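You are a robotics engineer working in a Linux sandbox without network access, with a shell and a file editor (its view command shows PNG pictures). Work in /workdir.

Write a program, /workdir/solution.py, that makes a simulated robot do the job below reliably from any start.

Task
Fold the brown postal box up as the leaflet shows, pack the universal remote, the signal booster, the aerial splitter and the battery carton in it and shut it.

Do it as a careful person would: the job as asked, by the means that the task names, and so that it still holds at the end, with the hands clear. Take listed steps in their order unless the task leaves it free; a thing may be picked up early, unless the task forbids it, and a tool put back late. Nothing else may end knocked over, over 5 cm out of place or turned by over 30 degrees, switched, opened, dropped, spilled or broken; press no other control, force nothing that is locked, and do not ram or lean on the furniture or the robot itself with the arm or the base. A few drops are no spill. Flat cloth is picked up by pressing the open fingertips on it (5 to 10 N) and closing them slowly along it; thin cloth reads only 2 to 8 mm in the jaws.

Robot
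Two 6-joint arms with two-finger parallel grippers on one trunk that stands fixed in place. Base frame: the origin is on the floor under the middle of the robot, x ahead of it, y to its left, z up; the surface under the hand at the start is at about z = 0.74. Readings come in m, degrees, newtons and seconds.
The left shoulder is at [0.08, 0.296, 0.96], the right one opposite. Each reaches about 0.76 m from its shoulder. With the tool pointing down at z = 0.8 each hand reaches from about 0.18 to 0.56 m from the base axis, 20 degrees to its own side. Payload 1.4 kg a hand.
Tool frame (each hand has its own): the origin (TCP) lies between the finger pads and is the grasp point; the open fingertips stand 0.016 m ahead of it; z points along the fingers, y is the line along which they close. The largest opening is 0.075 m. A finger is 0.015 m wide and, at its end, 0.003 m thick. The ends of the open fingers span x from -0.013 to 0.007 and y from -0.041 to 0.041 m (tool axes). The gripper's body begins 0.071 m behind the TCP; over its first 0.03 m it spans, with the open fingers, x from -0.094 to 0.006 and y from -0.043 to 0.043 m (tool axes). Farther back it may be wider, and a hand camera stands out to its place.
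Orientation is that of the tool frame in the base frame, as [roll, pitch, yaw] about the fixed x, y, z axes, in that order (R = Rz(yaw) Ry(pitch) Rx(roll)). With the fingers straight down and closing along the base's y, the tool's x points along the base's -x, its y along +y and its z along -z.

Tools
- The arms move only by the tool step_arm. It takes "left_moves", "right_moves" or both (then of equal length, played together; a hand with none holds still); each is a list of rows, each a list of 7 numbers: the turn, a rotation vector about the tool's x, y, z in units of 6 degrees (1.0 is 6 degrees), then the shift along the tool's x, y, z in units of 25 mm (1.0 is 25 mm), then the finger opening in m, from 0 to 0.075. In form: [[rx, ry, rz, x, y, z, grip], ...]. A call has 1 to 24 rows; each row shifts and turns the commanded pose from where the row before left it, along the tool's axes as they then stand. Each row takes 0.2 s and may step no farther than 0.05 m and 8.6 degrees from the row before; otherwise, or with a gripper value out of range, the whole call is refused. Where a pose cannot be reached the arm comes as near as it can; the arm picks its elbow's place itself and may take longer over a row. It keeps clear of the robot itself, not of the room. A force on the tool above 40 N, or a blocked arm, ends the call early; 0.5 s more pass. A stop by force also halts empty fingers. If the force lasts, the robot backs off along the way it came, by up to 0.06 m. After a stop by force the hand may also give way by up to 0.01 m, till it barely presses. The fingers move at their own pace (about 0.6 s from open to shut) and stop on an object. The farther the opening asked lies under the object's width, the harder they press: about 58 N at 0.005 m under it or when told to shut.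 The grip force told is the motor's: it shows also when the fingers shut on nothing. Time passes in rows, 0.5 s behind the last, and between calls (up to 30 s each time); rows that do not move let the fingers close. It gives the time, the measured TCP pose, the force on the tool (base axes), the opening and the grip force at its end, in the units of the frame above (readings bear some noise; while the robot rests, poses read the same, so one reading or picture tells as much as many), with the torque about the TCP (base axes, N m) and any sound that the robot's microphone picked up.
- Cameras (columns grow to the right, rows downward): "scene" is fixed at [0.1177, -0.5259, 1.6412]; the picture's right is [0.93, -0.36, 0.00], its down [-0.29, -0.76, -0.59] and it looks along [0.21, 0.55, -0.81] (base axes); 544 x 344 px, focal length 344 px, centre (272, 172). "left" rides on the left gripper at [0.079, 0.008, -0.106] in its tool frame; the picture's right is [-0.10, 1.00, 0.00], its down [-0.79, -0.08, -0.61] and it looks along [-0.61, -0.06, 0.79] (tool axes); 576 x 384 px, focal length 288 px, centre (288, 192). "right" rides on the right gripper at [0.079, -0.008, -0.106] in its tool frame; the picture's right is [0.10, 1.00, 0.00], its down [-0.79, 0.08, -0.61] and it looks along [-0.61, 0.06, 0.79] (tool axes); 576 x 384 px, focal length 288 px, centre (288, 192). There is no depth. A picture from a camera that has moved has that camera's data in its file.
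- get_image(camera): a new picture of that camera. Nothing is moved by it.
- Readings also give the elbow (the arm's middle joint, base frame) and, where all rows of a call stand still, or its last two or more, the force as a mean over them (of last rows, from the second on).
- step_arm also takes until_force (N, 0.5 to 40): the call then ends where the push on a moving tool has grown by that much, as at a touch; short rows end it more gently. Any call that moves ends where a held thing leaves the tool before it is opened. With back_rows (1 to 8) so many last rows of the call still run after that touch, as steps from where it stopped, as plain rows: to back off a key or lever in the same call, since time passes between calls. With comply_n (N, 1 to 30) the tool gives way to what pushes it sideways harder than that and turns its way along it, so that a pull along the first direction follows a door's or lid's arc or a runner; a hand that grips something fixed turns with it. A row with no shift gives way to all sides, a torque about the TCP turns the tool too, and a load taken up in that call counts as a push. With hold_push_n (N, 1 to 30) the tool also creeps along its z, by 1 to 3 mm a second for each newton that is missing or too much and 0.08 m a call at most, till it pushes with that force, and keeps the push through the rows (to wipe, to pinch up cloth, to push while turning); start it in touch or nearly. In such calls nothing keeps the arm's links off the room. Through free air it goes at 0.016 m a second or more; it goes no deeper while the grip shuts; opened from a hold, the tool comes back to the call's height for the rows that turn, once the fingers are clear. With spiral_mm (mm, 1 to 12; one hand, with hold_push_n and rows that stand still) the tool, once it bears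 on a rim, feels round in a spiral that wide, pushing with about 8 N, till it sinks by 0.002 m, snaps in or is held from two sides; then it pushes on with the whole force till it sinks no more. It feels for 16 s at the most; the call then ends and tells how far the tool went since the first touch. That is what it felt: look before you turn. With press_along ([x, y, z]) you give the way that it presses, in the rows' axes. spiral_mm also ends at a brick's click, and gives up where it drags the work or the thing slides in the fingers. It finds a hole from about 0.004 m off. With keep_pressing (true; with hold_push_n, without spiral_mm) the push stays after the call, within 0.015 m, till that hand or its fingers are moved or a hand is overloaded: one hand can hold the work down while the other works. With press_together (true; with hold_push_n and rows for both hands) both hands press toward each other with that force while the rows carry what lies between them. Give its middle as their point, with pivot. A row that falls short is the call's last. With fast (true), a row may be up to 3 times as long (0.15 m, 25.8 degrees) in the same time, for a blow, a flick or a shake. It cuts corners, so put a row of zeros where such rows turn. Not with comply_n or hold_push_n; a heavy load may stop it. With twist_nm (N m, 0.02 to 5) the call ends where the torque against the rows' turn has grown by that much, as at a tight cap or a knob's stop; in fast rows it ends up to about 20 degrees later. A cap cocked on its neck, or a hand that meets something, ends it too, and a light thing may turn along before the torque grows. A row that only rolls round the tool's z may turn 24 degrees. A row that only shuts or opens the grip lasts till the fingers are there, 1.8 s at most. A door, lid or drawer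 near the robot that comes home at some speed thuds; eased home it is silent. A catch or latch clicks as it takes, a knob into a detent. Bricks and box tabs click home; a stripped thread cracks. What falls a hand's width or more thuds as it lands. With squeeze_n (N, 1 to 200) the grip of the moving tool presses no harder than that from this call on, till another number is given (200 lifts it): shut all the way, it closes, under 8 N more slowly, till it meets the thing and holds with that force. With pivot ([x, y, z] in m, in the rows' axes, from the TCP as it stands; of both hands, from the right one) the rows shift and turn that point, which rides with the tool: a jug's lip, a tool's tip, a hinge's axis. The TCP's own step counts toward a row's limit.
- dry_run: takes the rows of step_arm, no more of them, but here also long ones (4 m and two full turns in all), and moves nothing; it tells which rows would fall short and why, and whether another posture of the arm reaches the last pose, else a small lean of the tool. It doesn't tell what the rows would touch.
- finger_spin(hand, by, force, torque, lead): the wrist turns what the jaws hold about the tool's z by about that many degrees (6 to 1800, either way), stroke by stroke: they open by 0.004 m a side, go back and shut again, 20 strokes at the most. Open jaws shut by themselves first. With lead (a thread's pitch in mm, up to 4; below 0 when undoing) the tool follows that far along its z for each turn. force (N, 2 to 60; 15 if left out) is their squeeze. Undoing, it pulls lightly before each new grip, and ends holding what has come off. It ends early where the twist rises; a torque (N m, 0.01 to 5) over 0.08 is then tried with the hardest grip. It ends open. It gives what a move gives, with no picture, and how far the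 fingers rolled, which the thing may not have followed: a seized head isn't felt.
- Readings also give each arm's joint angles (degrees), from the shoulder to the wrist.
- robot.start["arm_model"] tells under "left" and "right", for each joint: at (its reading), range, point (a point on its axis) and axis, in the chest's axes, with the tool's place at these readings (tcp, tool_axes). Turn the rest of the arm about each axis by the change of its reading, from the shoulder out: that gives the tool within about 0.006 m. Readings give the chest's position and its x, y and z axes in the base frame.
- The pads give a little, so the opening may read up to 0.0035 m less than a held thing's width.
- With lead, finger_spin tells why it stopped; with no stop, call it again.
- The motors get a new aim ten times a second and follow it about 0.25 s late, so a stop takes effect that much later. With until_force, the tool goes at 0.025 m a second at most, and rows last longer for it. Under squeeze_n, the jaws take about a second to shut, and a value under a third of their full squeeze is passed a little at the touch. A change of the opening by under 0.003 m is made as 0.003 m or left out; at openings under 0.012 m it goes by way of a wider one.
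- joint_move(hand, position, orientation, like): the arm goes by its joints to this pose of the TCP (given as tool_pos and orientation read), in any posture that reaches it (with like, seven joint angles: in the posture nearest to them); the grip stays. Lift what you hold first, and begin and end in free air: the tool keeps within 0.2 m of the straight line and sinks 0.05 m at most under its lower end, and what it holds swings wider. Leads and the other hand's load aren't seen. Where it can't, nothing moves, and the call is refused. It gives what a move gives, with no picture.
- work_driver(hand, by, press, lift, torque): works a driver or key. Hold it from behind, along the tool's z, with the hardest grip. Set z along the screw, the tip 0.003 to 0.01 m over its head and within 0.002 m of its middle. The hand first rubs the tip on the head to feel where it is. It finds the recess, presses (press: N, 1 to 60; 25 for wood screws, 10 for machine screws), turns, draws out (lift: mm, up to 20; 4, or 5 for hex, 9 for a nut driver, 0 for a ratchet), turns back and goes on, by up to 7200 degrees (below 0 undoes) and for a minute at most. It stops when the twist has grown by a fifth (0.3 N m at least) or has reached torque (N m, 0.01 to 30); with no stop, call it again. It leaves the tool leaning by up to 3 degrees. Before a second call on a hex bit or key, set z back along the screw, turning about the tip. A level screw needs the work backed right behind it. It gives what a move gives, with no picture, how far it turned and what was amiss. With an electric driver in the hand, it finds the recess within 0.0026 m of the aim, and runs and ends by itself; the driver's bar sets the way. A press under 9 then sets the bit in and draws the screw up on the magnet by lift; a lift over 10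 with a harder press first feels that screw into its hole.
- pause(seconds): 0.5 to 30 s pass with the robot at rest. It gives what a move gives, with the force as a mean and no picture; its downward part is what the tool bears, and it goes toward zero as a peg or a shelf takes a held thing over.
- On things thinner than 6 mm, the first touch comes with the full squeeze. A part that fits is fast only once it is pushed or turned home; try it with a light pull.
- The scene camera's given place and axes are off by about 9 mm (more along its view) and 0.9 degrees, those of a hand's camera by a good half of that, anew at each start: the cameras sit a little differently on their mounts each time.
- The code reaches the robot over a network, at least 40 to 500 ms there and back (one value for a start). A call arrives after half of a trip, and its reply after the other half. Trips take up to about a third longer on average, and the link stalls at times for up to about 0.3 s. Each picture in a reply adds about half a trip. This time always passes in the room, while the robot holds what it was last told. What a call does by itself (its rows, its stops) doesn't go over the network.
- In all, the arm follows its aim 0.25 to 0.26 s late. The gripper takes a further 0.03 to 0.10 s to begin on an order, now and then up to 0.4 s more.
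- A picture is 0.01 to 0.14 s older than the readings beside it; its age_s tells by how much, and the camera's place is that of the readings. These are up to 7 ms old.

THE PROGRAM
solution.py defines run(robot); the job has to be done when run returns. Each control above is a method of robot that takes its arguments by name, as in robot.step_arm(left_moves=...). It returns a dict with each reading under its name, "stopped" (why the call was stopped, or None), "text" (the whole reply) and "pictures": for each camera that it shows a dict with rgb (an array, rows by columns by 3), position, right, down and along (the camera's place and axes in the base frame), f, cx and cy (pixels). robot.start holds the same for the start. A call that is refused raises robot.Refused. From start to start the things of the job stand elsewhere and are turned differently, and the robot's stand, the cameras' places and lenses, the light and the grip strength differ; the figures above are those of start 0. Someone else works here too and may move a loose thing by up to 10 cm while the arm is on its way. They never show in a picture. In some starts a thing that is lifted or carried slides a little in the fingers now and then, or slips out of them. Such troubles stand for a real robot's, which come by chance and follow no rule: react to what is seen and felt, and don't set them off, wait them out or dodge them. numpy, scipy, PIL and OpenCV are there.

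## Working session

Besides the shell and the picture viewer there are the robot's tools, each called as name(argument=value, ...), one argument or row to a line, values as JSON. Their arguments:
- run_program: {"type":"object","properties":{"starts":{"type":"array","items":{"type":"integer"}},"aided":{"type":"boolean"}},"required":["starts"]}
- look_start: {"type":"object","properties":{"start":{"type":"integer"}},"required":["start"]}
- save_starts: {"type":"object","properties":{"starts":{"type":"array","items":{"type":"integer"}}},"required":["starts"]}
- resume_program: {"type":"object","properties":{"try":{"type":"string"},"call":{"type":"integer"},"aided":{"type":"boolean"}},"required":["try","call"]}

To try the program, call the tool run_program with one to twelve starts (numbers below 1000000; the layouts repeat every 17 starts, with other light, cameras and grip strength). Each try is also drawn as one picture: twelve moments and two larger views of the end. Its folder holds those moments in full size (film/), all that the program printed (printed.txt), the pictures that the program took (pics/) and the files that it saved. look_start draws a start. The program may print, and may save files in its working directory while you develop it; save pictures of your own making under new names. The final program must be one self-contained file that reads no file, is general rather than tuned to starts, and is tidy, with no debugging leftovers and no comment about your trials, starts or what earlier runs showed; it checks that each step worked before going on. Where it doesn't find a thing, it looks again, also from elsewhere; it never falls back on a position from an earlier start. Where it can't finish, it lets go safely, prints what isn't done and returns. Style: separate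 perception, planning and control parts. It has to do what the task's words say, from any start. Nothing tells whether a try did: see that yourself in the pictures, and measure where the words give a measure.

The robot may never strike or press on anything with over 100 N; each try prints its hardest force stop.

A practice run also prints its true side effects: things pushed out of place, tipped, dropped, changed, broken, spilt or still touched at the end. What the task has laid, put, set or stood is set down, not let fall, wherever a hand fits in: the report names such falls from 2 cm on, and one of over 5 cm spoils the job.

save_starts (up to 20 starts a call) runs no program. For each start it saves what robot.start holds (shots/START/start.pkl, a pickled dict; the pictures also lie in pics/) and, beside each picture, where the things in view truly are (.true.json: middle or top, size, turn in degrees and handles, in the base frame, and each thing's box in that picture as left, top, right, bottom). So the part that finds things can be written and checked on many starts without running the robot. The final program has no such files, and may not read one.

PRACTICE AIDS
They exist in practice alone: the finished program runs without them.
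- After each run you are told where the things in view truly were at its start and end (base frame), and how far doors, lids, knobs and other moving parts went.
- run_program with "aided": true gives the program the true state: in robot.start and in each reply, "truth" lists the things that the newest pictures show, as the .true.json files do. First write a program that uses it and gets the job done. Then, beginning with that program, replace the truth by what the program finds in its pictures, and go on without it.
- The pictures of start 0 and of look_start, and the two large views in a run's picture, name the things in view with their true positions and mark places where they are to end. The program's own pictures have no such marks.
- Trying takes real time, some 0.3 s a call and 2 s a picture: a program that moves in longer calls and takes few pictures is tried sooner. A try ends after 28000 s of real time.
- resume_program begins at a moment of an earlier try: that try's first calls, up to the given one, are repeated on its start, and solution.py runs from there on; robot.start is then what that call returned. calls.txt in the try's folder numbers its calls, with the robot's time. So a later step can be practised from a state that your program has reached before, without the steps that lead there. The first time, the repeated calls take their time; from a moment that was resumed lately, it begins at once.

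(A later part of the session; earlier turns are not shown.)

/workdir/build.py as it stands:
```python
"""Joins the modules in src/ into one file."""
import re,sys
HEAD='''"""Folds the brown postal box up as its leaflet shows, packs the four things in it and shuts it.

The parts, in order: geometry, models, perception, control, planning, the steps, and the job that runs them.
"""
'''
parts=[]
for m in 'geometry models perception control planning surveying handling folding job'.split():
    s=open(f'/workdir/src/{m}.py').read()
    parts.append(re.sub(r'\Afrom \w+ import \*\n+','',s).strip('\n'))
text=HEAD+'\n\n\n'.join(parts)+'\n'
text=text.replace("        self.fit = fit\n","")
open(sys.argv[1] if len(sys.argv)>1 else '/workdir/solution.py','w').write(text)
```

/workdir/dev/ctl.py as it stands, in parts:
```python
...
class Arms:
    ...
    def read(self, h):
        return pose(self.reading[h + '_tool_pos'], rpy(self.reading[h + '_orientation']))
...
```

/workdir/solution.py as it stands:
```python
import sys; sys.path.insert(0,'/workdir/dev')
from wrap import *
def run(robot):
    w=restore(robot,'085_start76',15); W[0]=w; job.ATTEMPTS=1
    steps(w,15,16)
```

```bash
cd /workdir && cat src/perception.py
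```

```text
from models import *

# ======================================================================================================================
# Perception
# ======================================================================================================================


class Shot:
    """A picture with its camera's data and, from a hand's camera, the joint angles at which it was taken."""

    def __init__(self, name, picture, given_mount=None):
        self.name, self.rgb = name, picture['rgb']
        self.f, self.centre = picture['f'], np.array([picture['cx'], picture['cy']]) - 0.5
        U, _, V = np.linalg.svd(np.c_[picture['right'], picture['down'], picture['along']])
        self.camera = pose(picture['position'], U @ V)
        self.gains, self.hidden = np.ones(3), np.zeros(self.rgb.shape[:2], bool)
        if given_mount is not None:
            self.joints, self.given_mount = inverse(name, self.camera @ inv(given_mount)), given_mount

    def project(self, camera, points):
        d = apply(inv(camera), points)
        return d[..., :2] / np.maximum(d[..., 2:], 1e-3) * self.f + self.centre

    def rays(self, camera, pixels):
        d = (np.asarray(pixels, float) - self.centre) / self.f
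        return np.concatenate([d, np.ones(d.shape[:-1] + (1,))], -1) @ camera[:3, :3].T

    def colours(self, blur=0.0):
        rgb = self.rgb.astype(np.float32) * self.gains.astype(np.float32)
        return cv2.GaussianBlur(rgb, (0, 0), blur) if blur else rgb

    def chroma(self):
        """Red against blue, green against both, and brightness."""
        rgb = self.colours(0.7)
        total = rgb.sum(2)
        return (rgb[..., 0] - rgb[..., 2]) / (total + 10), (3 * rgb[..., 1] - total) / (total + 10), total

    def card_and_table(self):
        warm, green, total = self.chroma()
        plain = (np.abs(green) < 0.08) & (total > 70)
        return plain & (warm > 0.09) & (warm < 0.3), plain & (warm < -0.06) & (warm > -0.27)

    @property
    def level(self):
        """How bright the card and the table are."""
        surroundings = np.logical_or(*self.card_and_table())
        return np.median(self.colours()[surroundings].sum(1)) if surroundings.any() else 300

    @cached_property
    def card_and_background(self):
        """What is surely card, and what lies behind it: the table, or anything pale that is not brown."""
        (card, table), (warm, _, total) = self.card_and_table(), self.chroma()
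        card &= warm > 0.115
        pale = (warm < 0.075) & (total > (0.55 * np.median(total[card]) if card.any() else 200))
        return card, table | pale & ~self.hidden


def white_balance(shots):
    """Gains that make the mean of the card's brown and the table's blue grey."""
    masks = [shot.card_and_table() for shot in shots]
    brown, blue = (np.vstack([shot.rgb[mask[k]][::7] for shot, mask in zip(shots, masks)]) + 1.0 for k in (0, 1))
    if min(len(brown), len(blue)) < 200:
        return np.ones(3)
    cast = sum(np.median(np.log(rgb) - np.log(rgb).mean(1, keepdims=True), 0) for rgb in (brown, blue)) / 2
    return np.exp(-cast)


# ---- The table, seen from above --------------------------------------------------------------------------------------

CELL = 0.003
MAP_ORIGIN = np.array([-0.05, -0.85])
MAP = MAP_ORIGIN + CELL * np.moveaxis(np.mgrid[:370, :567], 0, -1)


def from_above(shot, image, places, height):
    """An image of the shot's size, sampled where these places at that height appear in it; 0 outside."""
    points = np.concatenate([places, np.full(places.shape[:-1] + (1,), height)], -1)
    pixels = shot.project(shot.camera, points).astype(np.float32)
    return cv2.remap(image.astype(np.float32), pixels[..., 0], pixels[..., 1], cv2.INTER_LINEAR)


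def table_map(shots):
    """For each cell of the map, how often it was seen as card and how often as table."""
    return sum(from_above(shot, np.dstack(shot.card_and_table()), MAP, TABLE) for shot in shots)


def shadow(folds, lid_heading, half):
    """The cells around the floor's middle that the box covers, seen from above."""
    R, shape = box_frame(0, 0, lid_heading)[:3, :3], np.zeros((2 * half + 1,) * 2, np.uint8)
    for name, T in panel_poses(folds).items():
        outline = apply(T, np.c_[PANELS[name][3], 0 * PANELS[name][3][:, 0]]) @ R.T
        cv2.fillPoly(shape, [np.round(outline[:, 1::-1] / CELL + half).astype(np.int32)], 1)
    return shape


def find_box(shots, states, lid_headings, half=130):
    """The box frame at which the box, folded in one of these ways, fits the brown on the table best, and how well."""
    card, table = np.moveaxis(table_map(shots), -1, 0)
    evidence = cv2.copyMakeBorder(np.clip(card - table, -1, 1), 60, 60, 0, 0, cv2.BORDER_CONSTANT)
    found = []
    for folds, lid_heading in product(states, lid_headings):
        shape = shadow(folds, lid_heading, half)
        template = 2.0 * shape - cv2.dilate(shape, np.ones((15, 15)))
        _, score, _, (j, i) = cv2.minMaxLoc(cv2.matchTemplate(evidence, template.astype(np.float32), cv2.TM_CCORR))
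        found.append((score, *(MAP_ORIGIN + CELL * np.array([i + half - 60, j + half])), lid_heading, shape.sum()))
    score, *place, area = max(found)
    return box_frame(*place), score / area


def fit_line(points):
    """The nearly straight ahead facing line x = a + b y that most points lie on: a, b and those points."""
    slopes = np.linspace(-0.45, 0.45, 61)
    rests = points[:, 0] - slopes[:, None] * points[:, 1]
    near = np.abs(rests[:, :, None] - rests[:, None, :]) < 0.006
    k, i = np.unravel_index(near.sum(2).argmax(), rests.shape)
    b, a = np.polyfit(points[near[k, i], 1], points[near[k, i], 0], 1)
    return a, b, points[near[k, i]]


def find_table(shots):
    """How far ahead the table's near edge runs (None if unseen), and the cells of the map that lie well on its top."""
    card, table = np.moveaxis(table_map(shots) > 0.5, -1, 0)
    solid = cv2.morphologyEx((card | table).astype(np.uint8), cv2.MORPH_OPEN, np.ones((25, 9)))
    first = solid.argmax(0)
    columns = [j for j in range(len(first)) if abs(MAP[0, j, 1]) < 0.55 and table[first[j] + 3, j]]
    if len(columns) < 30:
        return None, None
    edge = fit_line(MAP[first[columns], columns])[0]
    top = cv2.erode(cv2.morphologyEx(solid, cv2.MORPH_CLOSE, np.ones((35, 35))), np.ones((13, 13))) > 0
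    return edge, top & (MAP[..., 0] > edge + 0.02)


def find_leaflet(shots, edge):
    """The two ends of the line on which the leaflet stands, or None."""
    votes = 0
    for shot in shots:
        (card, table), (warm, green, total) = shot.card_and_table(), shot.chroma()
        if table.any():
            white = (np.abs(warm - 0.03) < 0.07) & (np.abs(green) < 0.06) & (total > 1.2 * np.median(total[table]))
            votes = votes + from_above(shot, 1.0 * white - table, MAP, TABLE)
    white = cv2.morphologyEx(((votes > 0.5) & (MAP[..., 0] > edge + 0.2)).astype(np.uint8), cv2.MORPH_OPEN, np.ones((3, 3)))
    count, labels, stats, _ = cv2.connectedComponentsWithStats(white)
    if count < 2 or stats[1:, cv2.CC_STAT_AREA].max() < 1000:
        return None
    sheet = labels == 1 + stats[1:, cv2.CC_STAT_AREA].argmax()
    columns = np.nonzero(sheet.any(0))[0]
    a, b, foot = fit_line(MAP[sheet.argmax(0)[columns], columns])
    run = max(np.split(foot[:, 1], 1 + np.nonzero(np.diff(foot[:, 1]) > 0.025)[0]), key=len)
    return np.array([[a + b * y, y] for y in (run[0], run[-1])])


# ---- The outline of the box, flat or folded --------------------------------------------------------------------------

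def outline_samples():
    rows = []
    for k, (_, _, _, outline) in enumerate(PANELS.values()):
        for a, b in zip(outline, np.roll(outline, -1, 0)):
            length, t = np.linalg.norm(b - a), unit(b - a)
            if length > 0.012:
                rows += [[k, *(a + s * t), t[1], -t[0]] for s in np.linspace(0.003, length - 0.003, int(length / 0.004))]
    rows = np.array(rows)
    return rows[:, 0].astype(int), rows[:, 1:3], rows[:, 3:]


EDGE_PANEL, EDGE_POINT, EDGE_NORMAL = outline_samples()


def meets_card(poses, origin, directions, length=np.inf):
    """Which of the rays meet any panel within that length."""
    met = np.zeros(len(directions), bool)
    for name, T in poses.items():
        o, d = apply(inv(T), origin), directions @ T[:3, :3]
        for z in (0, CARD * MM):
            t = (z - o[2]) / np.where(np.abs(d[:, 2]) < 1e-9, 1e-9, d[:, 2])
            met |= (t > 0) & (t < length) & within(PANELS[name][3], o[:2] + t[:, None] * d[:, :2])
    return met


def placed(poses, panel, points):
    T = np.array(list(poses.values()))[panel]
    return np.einsum('nij,nj->ni', T[:, :3, :3], points) + T[:, :3, 3]


def edges_in_view(shot, camera, poses, chosen=True):
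    """Points of the panels' edges that are in the picture, a few pixels apart: panel, flat place, pixel and normal."""
    T = np.array(list(poses.values()))[EDGE_PANEL]
    eye = np.einsum('nji,nj->ni', T[:, :3, :3], camera[:3, 3] - T[:, :3, 3])
    faces_eye = ((eye[:, :2] - EDGE_POINT) * EDGE_NORMAL).sum(1) > 0
    flat = np.c_[EDGE_POINT, np.where(faces_eye == (eye[:, 2] > 0), 0, CARD * MM)]
    outward = np.c_[EDGE_NORMAL, np.zeros(len(flat))]
    u, along, out = (shot.project(camera, placed(poses, EDGE_PANEL, flat + 1e-4 * step))
                     for step in (0, np.cross(EZ, outward), outward))
    n = (along - u)[:, ::-1] * [1, -1] / np.maximum(np.linalg.norm(along - u, axis=1), 1e-9)[:, None]
    n *= np.sign((n * (out - u)).sum(1))[:, None]
    ahead = apply(inv(camera), placed(poses, EDGE_PANEL, flat))[:, 2] > 0.04
    keep = np.nonzero(chosen & ahead & (u > 3).all(1) & (u < np.array(shot.rgb.shape[1::-1]) - 4).all(1))[0]
    keep = keep[np.unique(np.c_[EDGE_PANEL[keep], u[keep] // 4], axis=0, return_index=True)[1]]
    return EDGE_PANEL[keep], flat[keep], u[keep], n[keep]


def silhouette(shot, camera, folds):
    """Those points of the edges that stand out against the box's surroundings."""
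    poses = panel_poses(folds)
    panel, flat, u, n = edges_in_view(shot, camera, poses)
    free = ~np.any([meets_card(poses, camera[:3, 3], shot.rays(camera, u + k * n)) for k in (1.5, 5)], 0)
    return panel[free], flat[free], u[free], n[free]


def find_fold(shot, camera, folds, name, angles):
    """The angle at which a panel's cut edges meet the most steps in brightness, also in front of other card."""
    light = np.log(shot.colours(0.7).sum(2) + 20)
    known = np.logical_or(*shot.card_and_background)
    parent, crease, axis, _ = PANELS[name]
    cut = (EDGE_PANEL == list(PANELS).index(name)) & (np.abs((EDGE_POINT - crease[:2]) @ np.cross(axis, EZ)[:2]) > 0.012)
    scores = []
    for angle in angles:
        poses = panel_poses({**folds, name: angle})
        panel, flat, u, n = edges_in_view(shot, camera, poses, cut)
        seen = ~meets_card(poses, camera[:3, 3], placed(poses, panel, flat) - camera[:3, 3], 0.96)
        at = np.moveaxis(u[seen, None] + n[seen, None] * np.arange(-4, 5)[None, :, None], -1, 0)[::-1]
        profile = ndimage.map_coordinates(light, at, order=1, mode='nearest')
        steps = np.abs(profile[:, 2:] - profile[:, :-2]).max(1, initial=0)
        scores.append(((np.minimum(steps, 0.3) - 0.1) * ndimage.map_coordinates(known, at[..., -1], order=0)).sum())
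    return float(angles[np.argmax(scores)])


def find_steps(shot, u, n, reach):
    """Along each normal, the step from the card to the background: its offset, and whether there is one."""
    s = np.arange(-reach - 3, reach + 3.01, 0.5)
    at = np.moveaxis(u[:, None] + n[:, None] * s[None, :, None], -1, 0)[::-1]
    rgb = shot.colours()
    warm = ndimage.map_coordinates(rgb[..., 0] - rgb[..., 2], at, order=1)
    hue = warm / (ndimage.map_coordinates(rgb.sum(2), at, order=1) + 40)
    behind = ndimage.map_coordinates(shot.card_and_background[1], at, order=0) | (hue < -0.06)
    step = (warm[:, 4:-8] - warm[:, 8:-4]) * ((hue[:, :-12] > np.maximum(0.07, hue[:, 12:] + 0.08)) & behind[:, 12:])
    i, best = np.arange(len(u)), step.argmax(1)
    found = (step[i, best] > 10) & (best > 0) & (best < step.shape[1] - 1)
    k = np.clip(best, 1, step.shape[1] - 2)
    bend = np.minimum(step[i, k - 1] - 2 * step[i, k] + step[i, k + 1], -1e-3)
    return s[6:-6][k] + 0.5 * np.clip(0.5 * (step[i, k - 1] - step[i, k + 1]) / bend, -1, 1), found


class OutlineFit:
    """Refines the box frame, the camera's pose and the fold angles on the card's outline in one picture.

    slide and play tell how far (m, degrees) the box and the camera may be off, doubts how far each fold may be.
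    """

    def __init__(self, shot, camera, box, folds, doubts, slide, play, reaches):
        loose = [name for name in doubts if doubts[name] > 0]
        spread = np.r_[slide[0], slide[0], slide[1], np.repeat(play, 3), [doubts[name] for name in loose]]

        def state(x):
            x = x * spread
            return (box @ pose(vec(*x[:2]), rot(EZ, x[2])), camera @ pose(x[3:6], exp_rot(x[6:9])),
                    {**folds, **{name: folds[name] + change for name, change in zip(loose, x[9:])}})

        def view(x):
            frame, eye, bent = state(x)
            return inv(frame) @ eye, bent

        def residuals(x):
            eye, bent = view(x)
            return np.r_[((shot.project(eye, placed(panel_poses(bent), panel, flat)) - seen) * n).sum(1) / 1.5, x]

        x = np.zeros(len(spread))
        for reach in reaches:
            panel, flat, u, normals = silhouette(shot, *view(x))
            offset, found = find_steps(shot, u, normals, reach)
            panel, flat, n, seen = panel[found], flat[found], normals[found], (u + normals * offset[:, None])[found]
            x, covariance = least_squares(residuals, x, len(n), reach / 5)
        self.box, self.camera, self.folds = state(x)
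        covariance = covariance * np.outer(spread, spread)
        self.camera_covariance = covariance[3:9, 3:9]
        self.doubts = {**doubts, **dict(zip(loose, np.sqrt(np.diag(covariance)[9:])))}
        self.support = int((np.abs(residuals(x)[:len(n)]) < 0.8).sum())
        eye, (card, behind) = inv(self.box) @ self.camera, shot.card_and_background
        _, _, u, normals = silhouette(shot, eye, self.folds)
        inner, outer = (np.moveaxis(u + k * normals, -1, 0)[::-1] for k in (-2.5, 5))
        rays = shot.rays(eye, u)
        nearby = rays[:, 0] * eye[2, 3] > (0.2 + eye[0, 3]) * rays[:, 2]      # farther off is the leaflet, with brown drawings
        self.against = int((ndimage.map_coordinates(behind & ~shot.hidden, inner, order=0)
                            | ndimage.map_coordinates(card, outer, order=0) & nearby).sum())
        self.merit = self.support - self.against - x @ x / 2


# ---- Calibration -----------------------------------------------------------------------------------------------------

FINGER_ENDS = np.array([(0.007, -0.0385, 0.0135), (0.007, 0.0385, 0.0135)])
CALIBRATION_SPREAD = np.array([1, 1, 1, 2.5, 2.5, 2.5, 0.005, 0.005, 0.008, 0.5, 0.5, 0.5])
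ARM_PLAY = np.diag(np.repeat([0.0006, 0.2], 3) ** 2)


def find_finger_ends(shots):
    """The pixels of the open fingers' ends, which stay dark in all of a hand's pictures."""
    brightest = cv2.GaussianBlur(np.max([shot.rgb.max(2) for shot in shots], 0).astype(np.float32), (0, 0), 0.6)
    ends = []
    for u, v in shots[0].project(shots[0].given_mount, FINGER_ENDS).astype(int):
        window = brightest[v - 28:v + 45, u - 28:u + 28]
        level = 0.4 * np.percentile(window[-12:], 15) + 0.6 * np.median(window[:12])
        dark = cv2.resize(window, None, fx=4, fy=4, interpolation=cv2.INTER_CUBIC) < level
        _, labels = cv2.connectedComponents(dark.astype(np.uint8))
        rows, columns = np.nonzero(labels == np.bincount(labels[-1][dark[-1]], minlength=1).argmax())
        ends.append([u - 28.375 + columns[rows < rows.min() + 6].mean() / 4, v - 28.5 + rows.min() / 4])
    return np.array(ends)


def calibrate(shots, box):
    """From both hands' pictures of the flat blank: the box frame, each arm's joint offsets and camera mount, and
    how many pictures agree with that for the hand that has fewer."""
    own = {hand: [shot for shot in shots if shot.name == hand] for hand in SIDE}
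    ends = {hand: find_finger_ends(own[hand]) for hand in SIDE}

    def state(x):
        errors = dict(zip(SIDE, x[3:].reshape(2, 12) * CALIBRATION_SPREAD))
        return (box @ pose(vec(*x[:2]) * 0.05, rot(EZ, 10 * x[2])),
                {hand: (e[:6], own[hand][0].given_mount @ pose(e[6:9], exp_rot(e[9:]))) for hand, e in errors.items()})

    def cameras(x):
        frame, arms = state(x)
        return [inv(frame) @ forward(shot.name, q + arms[shot.name][0]) @ arms[shot.name][1]
                for shot, q in zip(shots, joints)]

    def residuals(x):
        misses = [inv(fit.camera) @ camera for fit, camera in zip(fits, cameras(x))]
        views = [weight @ np.r_[miss[:3, 3], log_rot(miss[:3, :3])] for weight, miss in zip(weights, misses)]
        fingers = [(own[hand][0].project(mount, FINGER_ENDS) - ends[hand]).ravel() * 3
                   for hand, (_, mount) in state(x)[1].items()]
        return np.concatenate(views + fingers + [x])

    joints = [shot.joints + sag(shot.name, shot.joints) for shot in shots]
    x = np.zeros(27)
    for play, reaches in (((0.012, 3.0), (36, 24, 14, 8, 4, 3)), ((0.006, 1.5), (14, 8, 4, 3))):
        fits = [OutlineFit(shot, camera, np.eye(4), FLAT, {}, (0, 0), play, reaches)
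                for shot, camera in zip(shots, cameras(x))]
        weights = [np.linalg.cholesky(np.linalg.inv(fit.camera_covariance + ARM_PLAY)).T for fit in fits]
        x, _ = least_squares(residuals, x, 6 * len(shots), 2.5, rounds=5)
    agree = [shot.name for shot, fit, camera in zip(shots, fits, cameras(x))
             if fit.support > 40 + 3 * fit.against and gap(fit.camera, camera)[0] < 0.005]
    return (*state(x), min(agree.count(hand) for hand in SIDE))


# ---- The things to pack ----------------------------------------------------------------------------------------------

def find_gripper(shots):
    """The pixels that the open gripper covers: those that are dark in all of a hand's pictures."""
    brightest = cv2.GaussianBlur(np.max([shot.rgb.max(2) for shot in shots], 0), (0, 0), 1.0)
    dark = brightest < 0.62 * np.median(brightest[:120])
    _, labels = cv2.connectedComponents(dark.astype(np.uint8))
    covered = (dark & np.isin(labels, labels[-1])).astype(np.uint8)
    return cv2.dilate(cv2.morphologyEx(covered, cv2.MORPH_CLOSE, np.ones((11, 11))), np.ones((7, 7))) > 0


def filled_in(mask):
    hull = cv2.convexHull(cv2.findNonZero(mask.astype(np.uint8)))
    return cv2.fillConvexPoly(np.zeros(mask.shape, np.uint8), hull, 1) > 0


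def thing_mask(shot, name):
    """The pixels that have the colour by which a thing is known."""
    r, g, b = np.moveaxis(shot.colours(0.5), -1, 0) + 4
    if name == 'battery carton':
        return r > 2.1 * np.maximum(g, b)
    if name == 'aerial splitter':
        count, blobs = cv2.connectedComponents(((g > 0.7 * r) & (r > 0.9 * g) & (g > 2.0 * b)).astype(np.uint8))
        label_hue = np.r_[9, ndimage.median(g / r, blobs, np.arange(1, count + 1))[:-1]]
        return g / r > np.maximum(label_hue - 0.04, 0.77)[blobs]      # the brass connectors are a little redder
    if name == 'signal booster':
        return (b > 2.5 * r) & (b > 1.45 * g)
    brightness = (r + g + b) / shot.level
    brown, blue = (r > 1.3 * b) & (r < 1.7 * g) & (r > 1.08 * g) & (g < 2.2 * b), (b > 1.45 * r) & (b < 3 * r) & (b > g)
    body = ~brown & (~blue & (brightness < 0.75) & (r < 1.3 * g) & (b < 1.45 * r) | (brightness < 0.25)) & ~shot.hidden
    return body | ~brown & ~blue & (cv2.morphologyEx(body.astype(np.uint8), cv2.MORPH_CLOSE, np.ones((19, 19))) > 0)


def bare_metal(shot):
    """The grey areas that border on brass."""
    rgb = shot.colours(0.5) + 4
    r, g, b = np.moveaxis(rgb, -1, 0)
    grey = (np.ptp(rgb, axis=2) < 0.17 * g) & (r + g + b > shot.level)
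    _, blobs = cv2.connectedComponents(cv2.morphologyEx(grey.astype(np.uint8), cv2.MORPH_OPEN, np.ones((3, 3))))
    brass = cv2.dilate(((g > 0.6 * r) & (r > g) & (g > 2.0 * b) & (r > 0.3 * shot.level)).astype(np.uint8), np.ones((9, 9))) > 0
    return (blobs > 0) & np.isin(blobs, blobs[brass])


def is_remote(shot, blob, blind):
    """Whether a dark blob has red, green and pale keys and lies on the table or the card."""
    r, g, b = (shot.colours(0.5)[blob] / shot.level).T
    keys = (r - np.maximum(g, b) > 0.08, g - np.maximum(r, b) > 0.03, np.minimum(r, np.minimum(g, b)) > 0.28)
    grown = [cv2.dilate(blob.astype(np.uint8), np.ones((k, k))) > 0 for k in (7, 13)]
    around = np.logical_or(*shot.card_and_table())[grown[1] & ~grown[0] & ~blind]
    return all(0.002 < key.mean() < 0.4 for key in keys) and around.sum() > 0.4 * len(around)


def on_table(place):
    return 120 < place[0] < 950 and abs(place[1]) < 700


class Sighting:
    """Where a thing lies, how well its shape fitted, the share of it that was in view and its area in pixels."""

    def __init__(self, overlap, place, share, area):
        self.overlap, self.place, self.share = overlap, place, min(share, 1.0)
        self.quality = np.sqrt(area) * (overlap * self.share) ** 4


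def find_thing(shot, name, hidden, level=TABLE):
    """The best sighting in one picture of a thing that lies flat at that level, or None."""
    seen = find_shape(shot, name, thing_mask(shot, name), THINGS[name].seen, hidden, level)
    if seen is None and name == 'aerial splitter':      # it may have fallen on its label
        seen = find_shape(shot, name, bare_metal(shot), block(26, 48, 9, 17), hidden, level)
    return seen


def find_shape(shot, name, mask, shape, hidden, level):
    """Fits a lying block to the blobs of a mask."""
    blind = hidden.copy()
    blind[[0, -1]] = blind[:, [0, -1]] = True
    near_blind = cv2.dilate(blind.astype(np.uint8), np.ones((5, 5))) > 0
    mask = (mask & ~blind).astype(np.uint8)
    mask = cv2.morphologyEx(mask, cv2.MORPH_CLOSE, np.ones((1, 1) if name == 'aerial splitter' else (5, 5)))
    if name == 'universal remote':      # the card's cut edges are as dark, but thin
        mask = cv2.morphologyEx(ndimage.binary_fill_holes(mask).astype(np.uint8), cv2.MORPH_OPEN, np.ones((7, 7)))

    def hull(x):
        corners = shot.project(shot.camera, apply(lying(x[0] * MM, x[1] * MM, x[2], level), shape))
        return cv2.convexHull(corners.astype(np.float32))[:, 0], corners

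    def filled(polygon):
        return cv2.fillConvexPoly(np.zeros_like(mask), np.round(polygon * 16).astype(np.int32), 1, shift=4) > 0

    def residuals(x):
        corners = hull(x)[1]
        a = corners[cv2.convexHull(corners.astype(np.float32), returnPoints=False)[:, 0]]
        sides = np.roll(a, -1, 0) - a
        normals = sides[:, ::-1] * [1, -1] / np.linalg.norm(sides, axis=1)[:, None]
        return np.r_[((rim[:, None] - a) * normals).sum(2).max(1) + 0.5, (x - guess) / 30]

    best = None
    for contour in cv2.findContours(mask, cv2.RETR_EXTERNAL, cv2.CHAIN_APPROX_NONE)[0]:
        if len(contour) < 16:
            continue
        pixels = contour[:, 0]
        rays = shot.rays(shot.camera, pixels)
        if rays[:, 2].max() > -0.2:
            continue
        spots = shot.camera[:2, 3] + rays[:, :2] * (level + shape[:, 2].mean() - shot.camera[2, 3]) / rays[:, 2:]
        middle, size, angle = cv2.minAreaRect((spots / MM).astype(np.float32))
        if not 0.5 < max(size) * MM / np.ptp(shape, axis=0).max() < 2.2:
            continue
        blob = filled(cv2.convexHull(pixels)[:, 0]) & ~blind
        rim = pixels[~near_blind[pixels[:, 1], pixels[:, 0]]][::max(1, len(pixels) // 120)]
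        if len(rim) < 12 or not on_table(middle) or name == 'universal remote' and not is_remote(shot, blob, blind):
            continue
        for turn in (0, 45, 90, 135):
            guess = x = np.array([*middle, angle + turn])
            for scale in (4.0, 1.0):
                x, _ = least_squares(residuals, x, len(rim), scale, rounds=4)
            model = filled(hull(x)[0]) & ~blind
            overlap = (model & blob).sum() / (model | blob).sum()
            if overlap > (best[0] if best else 0.5):
                place = lying(x[0] * MM, x[1] * MM, x[2], level)
                best = overlap, place, model.sum() / cv2.contourArea(hull(x)[0]), model.sum()
    return Sighting(*best) if best and Sighting(*best).quality > 1.5 else None
```

```bash
cd /workdir && python build.py && python - <<'E'
import ast,re,collections
s=open('solution.py').read(); t=ast.parse(s)
names=collections.Counter(n.id for n in ast.walk(t) if isinstance(n,ast.Name) and isinstance(n.ctx,ast.Load))
attrs=collections.Counter(n.attr for n in ast.walk(t) if isinstance(n,ast.Attribute) and isinstance(n.ctx,ast.Load))
for n in ast.walk(t):
    if isinstance(n,(ast.FunctionDef,ast.ClassDef)) and not names[n.name] and not attrs[n.name] and not n.name.startswith('__'): print('unused def',n.name)
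    if isinstance(n,ast.Name) and isinstance(n.ctx,ast.Store) and not names[n.id] and n.id!='_': print('unused name',n.id,n.lineno)
    if isinstance(n,ast.Attribute) and isinstance(n.ctx,ast.Store) and not attrs[n.attr]: print('unused attr',n.attr,n.lineno)
    if isinstance(n,ast.FunctionDef):
        loads={x.id for x in ast.walk(n) if isinstance(x,ast.Name) and isinstance(x.ctx,ast.Load)}
        for a in n.args.args:
            if a.arg not in loads and a.arg!='self': print('unused arg',n.name,a.arg)
        for x in ast.walk(n):
            if isinstance(x,ast.Name) and isinstance(x.ctx,ast.Store) and x.id not in loads and x.id!='_': print('unused local',n.name,x.id)
print(len(s.splitlines()),'lines; >120:',sum(len(l)>120 for l in s.splitlines()),'>130:',sum(len(l)>130 for l in s.splitlines()))
E
grep -n "truth\|open(\|pickle\|debug" solution.py; python -c "import solution; print('import ok')"
```

```text
unused local find_leaflet card
unused local find_fold parent
2132 lines; >120: 48 >130: 6
import ok
```

```bash
cd /workdir && python -c "import black" ; python -c "import yapf"; python -c "import autopep8"; awk 'length>120 {print FILENAME":"FNR": "$0}' src/*.py
```

```text
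src/control.py:115:             rows = {arm.name + '_moves': [arm.row(*row) for row in track[done:done + 24]] for arm, track in tracks.items()}
src/control.py:117:             short = re.search(r'(left|right) hand out of reach.*?row (\d+).*?short by ([\d.]+) m and ([\d.]+)', reading['text'])
src/control.py:165:         self.move({arm: Aim(arm.within_reach(shifted(T, vec(z=max(0, TABLE + height - T[2, 3]))))) for arm, T in poses.items()})
src/control.py:168:         """Loosens the jaws and draws each hand back along its fingers; one that is shut holds the work down till last."""
src/control.py:169:         self.play({arm: [(arm.commanded, arm.opening + 0.012 * (arm.opening > 0.001))] * 3 for arm in self.arms.values()})
src/control.py:173:                 self.move({arm: [Aim(T), Aim(arm.within_reach(T @ pose(vec(z=-0.06), np.eye(3))))]}, step=0.012, squeeze_n=200)
src/folding.py:33:             self.w.move({self.arm: [self.at(70), Aim(shifted(self.at(100).T, -0.04 * self.at(0).T[:3, 2] * [1, 1, 0]))]})
src/folding.py:61:     w.move(through(*[aims(blend(start, goal, t), 0, push, blend(start, goal, t + 0.01)) for t in shares]), step=0.015, rest=2)
src/folding.py:88:     """Gives a flat panel a first bend: one finger pins the card down while the other pinches its edge and rolls it up."""
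src/folding.py:93:     rows = [(-3.4, 73, 72), (-2.8, 71, 69), (-2.2, 70, 66), (-1.6, 70, 63), (-1, 70, 60), (0, 70, 57), (2, 70, 0), (5, 69, 0)]
src/folding.py:103:         w.move({arm: [at(roll - dip * (1 - roll / top), opening, grip, push) for roll, opening, grip in rows]}, squeeze_n=15)
src/folding.py:118:         self.w, self.name, self.arm, self.hinge, self.inward, self.depth, self.along = w, name, arm, hinge, inward, depth, along
src/folding.py:133:         place = self.hinge - self.inward * (self.depth * c + 1.5 * s + back) + vec(z=1.5 + max(self.depth * s - overlap, 0.5))
src/folding.py:156:             way += [self.beside(a, np.interp(a, [start, start + 40], [overlap, 14]), 0, 4) for a in np.arange(start + 7, 80, 9)]
src/folding.py:169:         w.travel({self.arm: w.aim(self.hinge + self.inward * 45 + self.along * 10 + vec(z=100), tool(self.along), grip=OPEN)}, rest=2)
src/folding.py:199:         lean = np.interp(angle, [50, 150], [5, -14]) + np.interp(angle, [30, 70, 110, 150], [0, 1, 1, 0]) * (90 - w.folds[side])
src/folding.py:217:         w.move({arm: [at(first)] + [at(a, push=np.interp(a, [-40, 0, 160], [0, 1.5, 3])) for a in angles]}, step=0.015, rest=3)
src/folding.py:286:     w.move({arm: [rising(start, 33), rising(start, 13)] + [rising(a, push=2.5) for a in np.linspace(start + 10, 88, 9)]},
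src/folding.py:333:     w.move({arm: [at(a, 0, 4) for a in np.linspace(start + 15, 90, 6)] + [at_front(w, -46, 66, 32, 47, (0, 2, -2))]}, step=0.01, rest=1)
src/folding.py:485:     upper, lower = (apply(poses[name], vec(0, y) * MM) / MM + vec(z=up) for name, y in (('lid', 263.5), ('flap', 283.5 + lever)))
src/folding.py:487:     return w.aim(upper - span / 2, tool(EX, EY, heading(span[1:])), grip=np.linalg.norm(span) * MM, force=(0, push[0], -push[1]))
src/folding.py:505:     w.move({front: [astride(w, 55, 60, 38, up=25)] + [astride(w, lid, 60, 33, (0, 1)) for lid in (56, 61, 66)]}, step=0.01, rest=2)
src/folding.py:511:     w.move({back: [Aim(shifted(back.pose(), w.box[:3, :3] @ vec(0, 0.08, 0.02))), behind(135, 70), behind(116, 22)]}, rest=2)
src/folding.py:515:     w.move({front: [astride(w, 66, flap, 28, (push, 1)) for flap, push in ((68, 0), (78, 1), (88, 2.5), (98, 4), (108, 5), (120, 6))]},
src/folding.py:517:     w.move({front: [astride(w, *row) for row in ((70, 120, 28, (6, 1.5)), (74, 118, 27, (6, 1.5)), (78, 116, 25, (6, 2)),
src/handling.py:111:     w.move({arm: [Aim(shifted(T, d * way), force=push * (0.4 * way - EZ)) for d in np.linspace(0.01, length, 12)]}, rest=1)
src/handling.py:112:     w.move({arm: [Aim(shifted(T, vec(z=z) + (length - back) * way)) for back, z in ((0, 0), (0.005, 0.02), (0.005, 0.1))]})
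src/job.py:48:          *(('folding an ear in', at_near_place(fold_ear, s, end), ear_states(s, end)) for end in (-1, 1) for s in (-1, 1)),
src/models.py:135:     """A thing to pack. The jaws close along its y; `seen` is the part that has its colour, `slot` its place in the box."""
src/perception.py:141:     white = cv2.morphologyEx(((votes > 0.5) & (MAP[..., 0] > edge + 0.2)).astype(np.uint8), cv2.MORPH_OPEN, np.ones((3, 3)))
src/perception.py:160:                 rows += [[k, *(a + s * t), t[1], -t[0]] for s in np.linspace(0.003, length - 0.003, int(length / 0.004))]
src/perception.py:214:     cut = (EDGE_PANEL == list(PANELS).index(name)) & (np.abs((EDGE_POINT - crease[:2]) @ np.cross(axis, EZ)[:2]) > 0.012)
src/perception.py:281:         nearby = rays[:, 0] * eye[2, 3] > (0.2 + eye[0, 3]) * rays[:, 2]      # farther off is the leaflet, with brown drawings
src/perception.py:382:     brass = cv2.dilate(((g > 0.6 * r) & (r > g) & (g > 2.0 * b) & (r > 0.3 * shot.level)).astype(np.uint8), np.ones((9, 9))) > 0
src/planning.py:40:     """Where a finger's end is when the finger touches a panel's outer face near a spot, and the face's inward normal."""
src/planning.py:103: TRUNK = [Solid(np.eye(4), (-0.1, -0.47, 0.78), (0.168, 0.47, 0.862)), Solid(np.eye(4), (-0.1, -0.37, 0.86), (0.13, 0.37, 1.05))]
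src/planning.py:120:             if clearance(zone, points[name]) < np.clip(clearance(card_solids(w.box, w.folds), points[name]), 0.004, 0.016)]
src/planning.py:130:                 + 400 * max(0, 0.015 - clearance(leaflet_solids(w.leaflet), corners)) + len(in_the_way(w, work_zone(frame))))
src/planning.py:134:     return min(far, key=lambda frame: cost(frame, 0.05, (0.34, 0.06))), min(near, key=lambda frame: cost(frame, 0.1, (0.395, 0.025)))
src/planning.py:182:     for arm, turn, askew, tilt, opening in product(w.arms.values(), (0, 180), (0, -10, 10, -20, 20), tilts, (OPEN, width + 0.014)):
src/planning.py:197:     spots = sorted(product(np.arange(0.31, 0.55, 0.02), s * np.arange(0.24, 0.63, 0.02)), key=lambda p: np.linalg.norm(p - here))
src/planning.py:205:                 and all(joint_margin(grasp.arm.name, T) > 12 and clearance(TRUNK, hand_points(T, 0)) > 0.006 for T in poses)):
src/planning.py:234:         excess = (np.linalg.norm(spot + shift - home) - 0.48, 0.3 - x, abs(y) - 0.55, 0.04 - clearance(raised, points + shift))
src/planning.py:238:     shifts = [rot(EZ, angle) @ unit(home - spot) * length for angle in range(0, 360, 30) for length in (0.035, 0.07, 0.11)]
src/planning.py:240:                    and all(clearance(raised, points + share * shift) > least for share in (0.3, 0.5, 0.75, 1))), key=cost)
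src/planning.py:244:     """A shut finger's pose behind a thing or on it, the shift that it gives the thing and its downward push; or None."""
src/planning.py:252:             height, push = np.interp(beyond, [0.004, 0.022], [size[2], 0.006]), np.interp(beyond, [0.004, 0.022], [7, 2])
src/surveying.py:95:             T = view(arm, np.clip(x + dx, 0.28, 0.345), np.clip(y * SIDE[arm.name] + dy, -0.03, 0.3), TABLE + dz, *angles)Traceback (most recent call last):
  File "<string>", line 1, in <module>
    import black
ModuleNotFoundError: No module named 'black'
Traceback (most recent call last):
  File "<string>", line 1, in <module>
    import yapf
ModuleNotFoundError: No module named 'yapf'
Traceback (most recent call last):
  File "<string>", line 1, in <module>
    import autopep8
ModuleNotFoundError: No module named 'autopep8'
```

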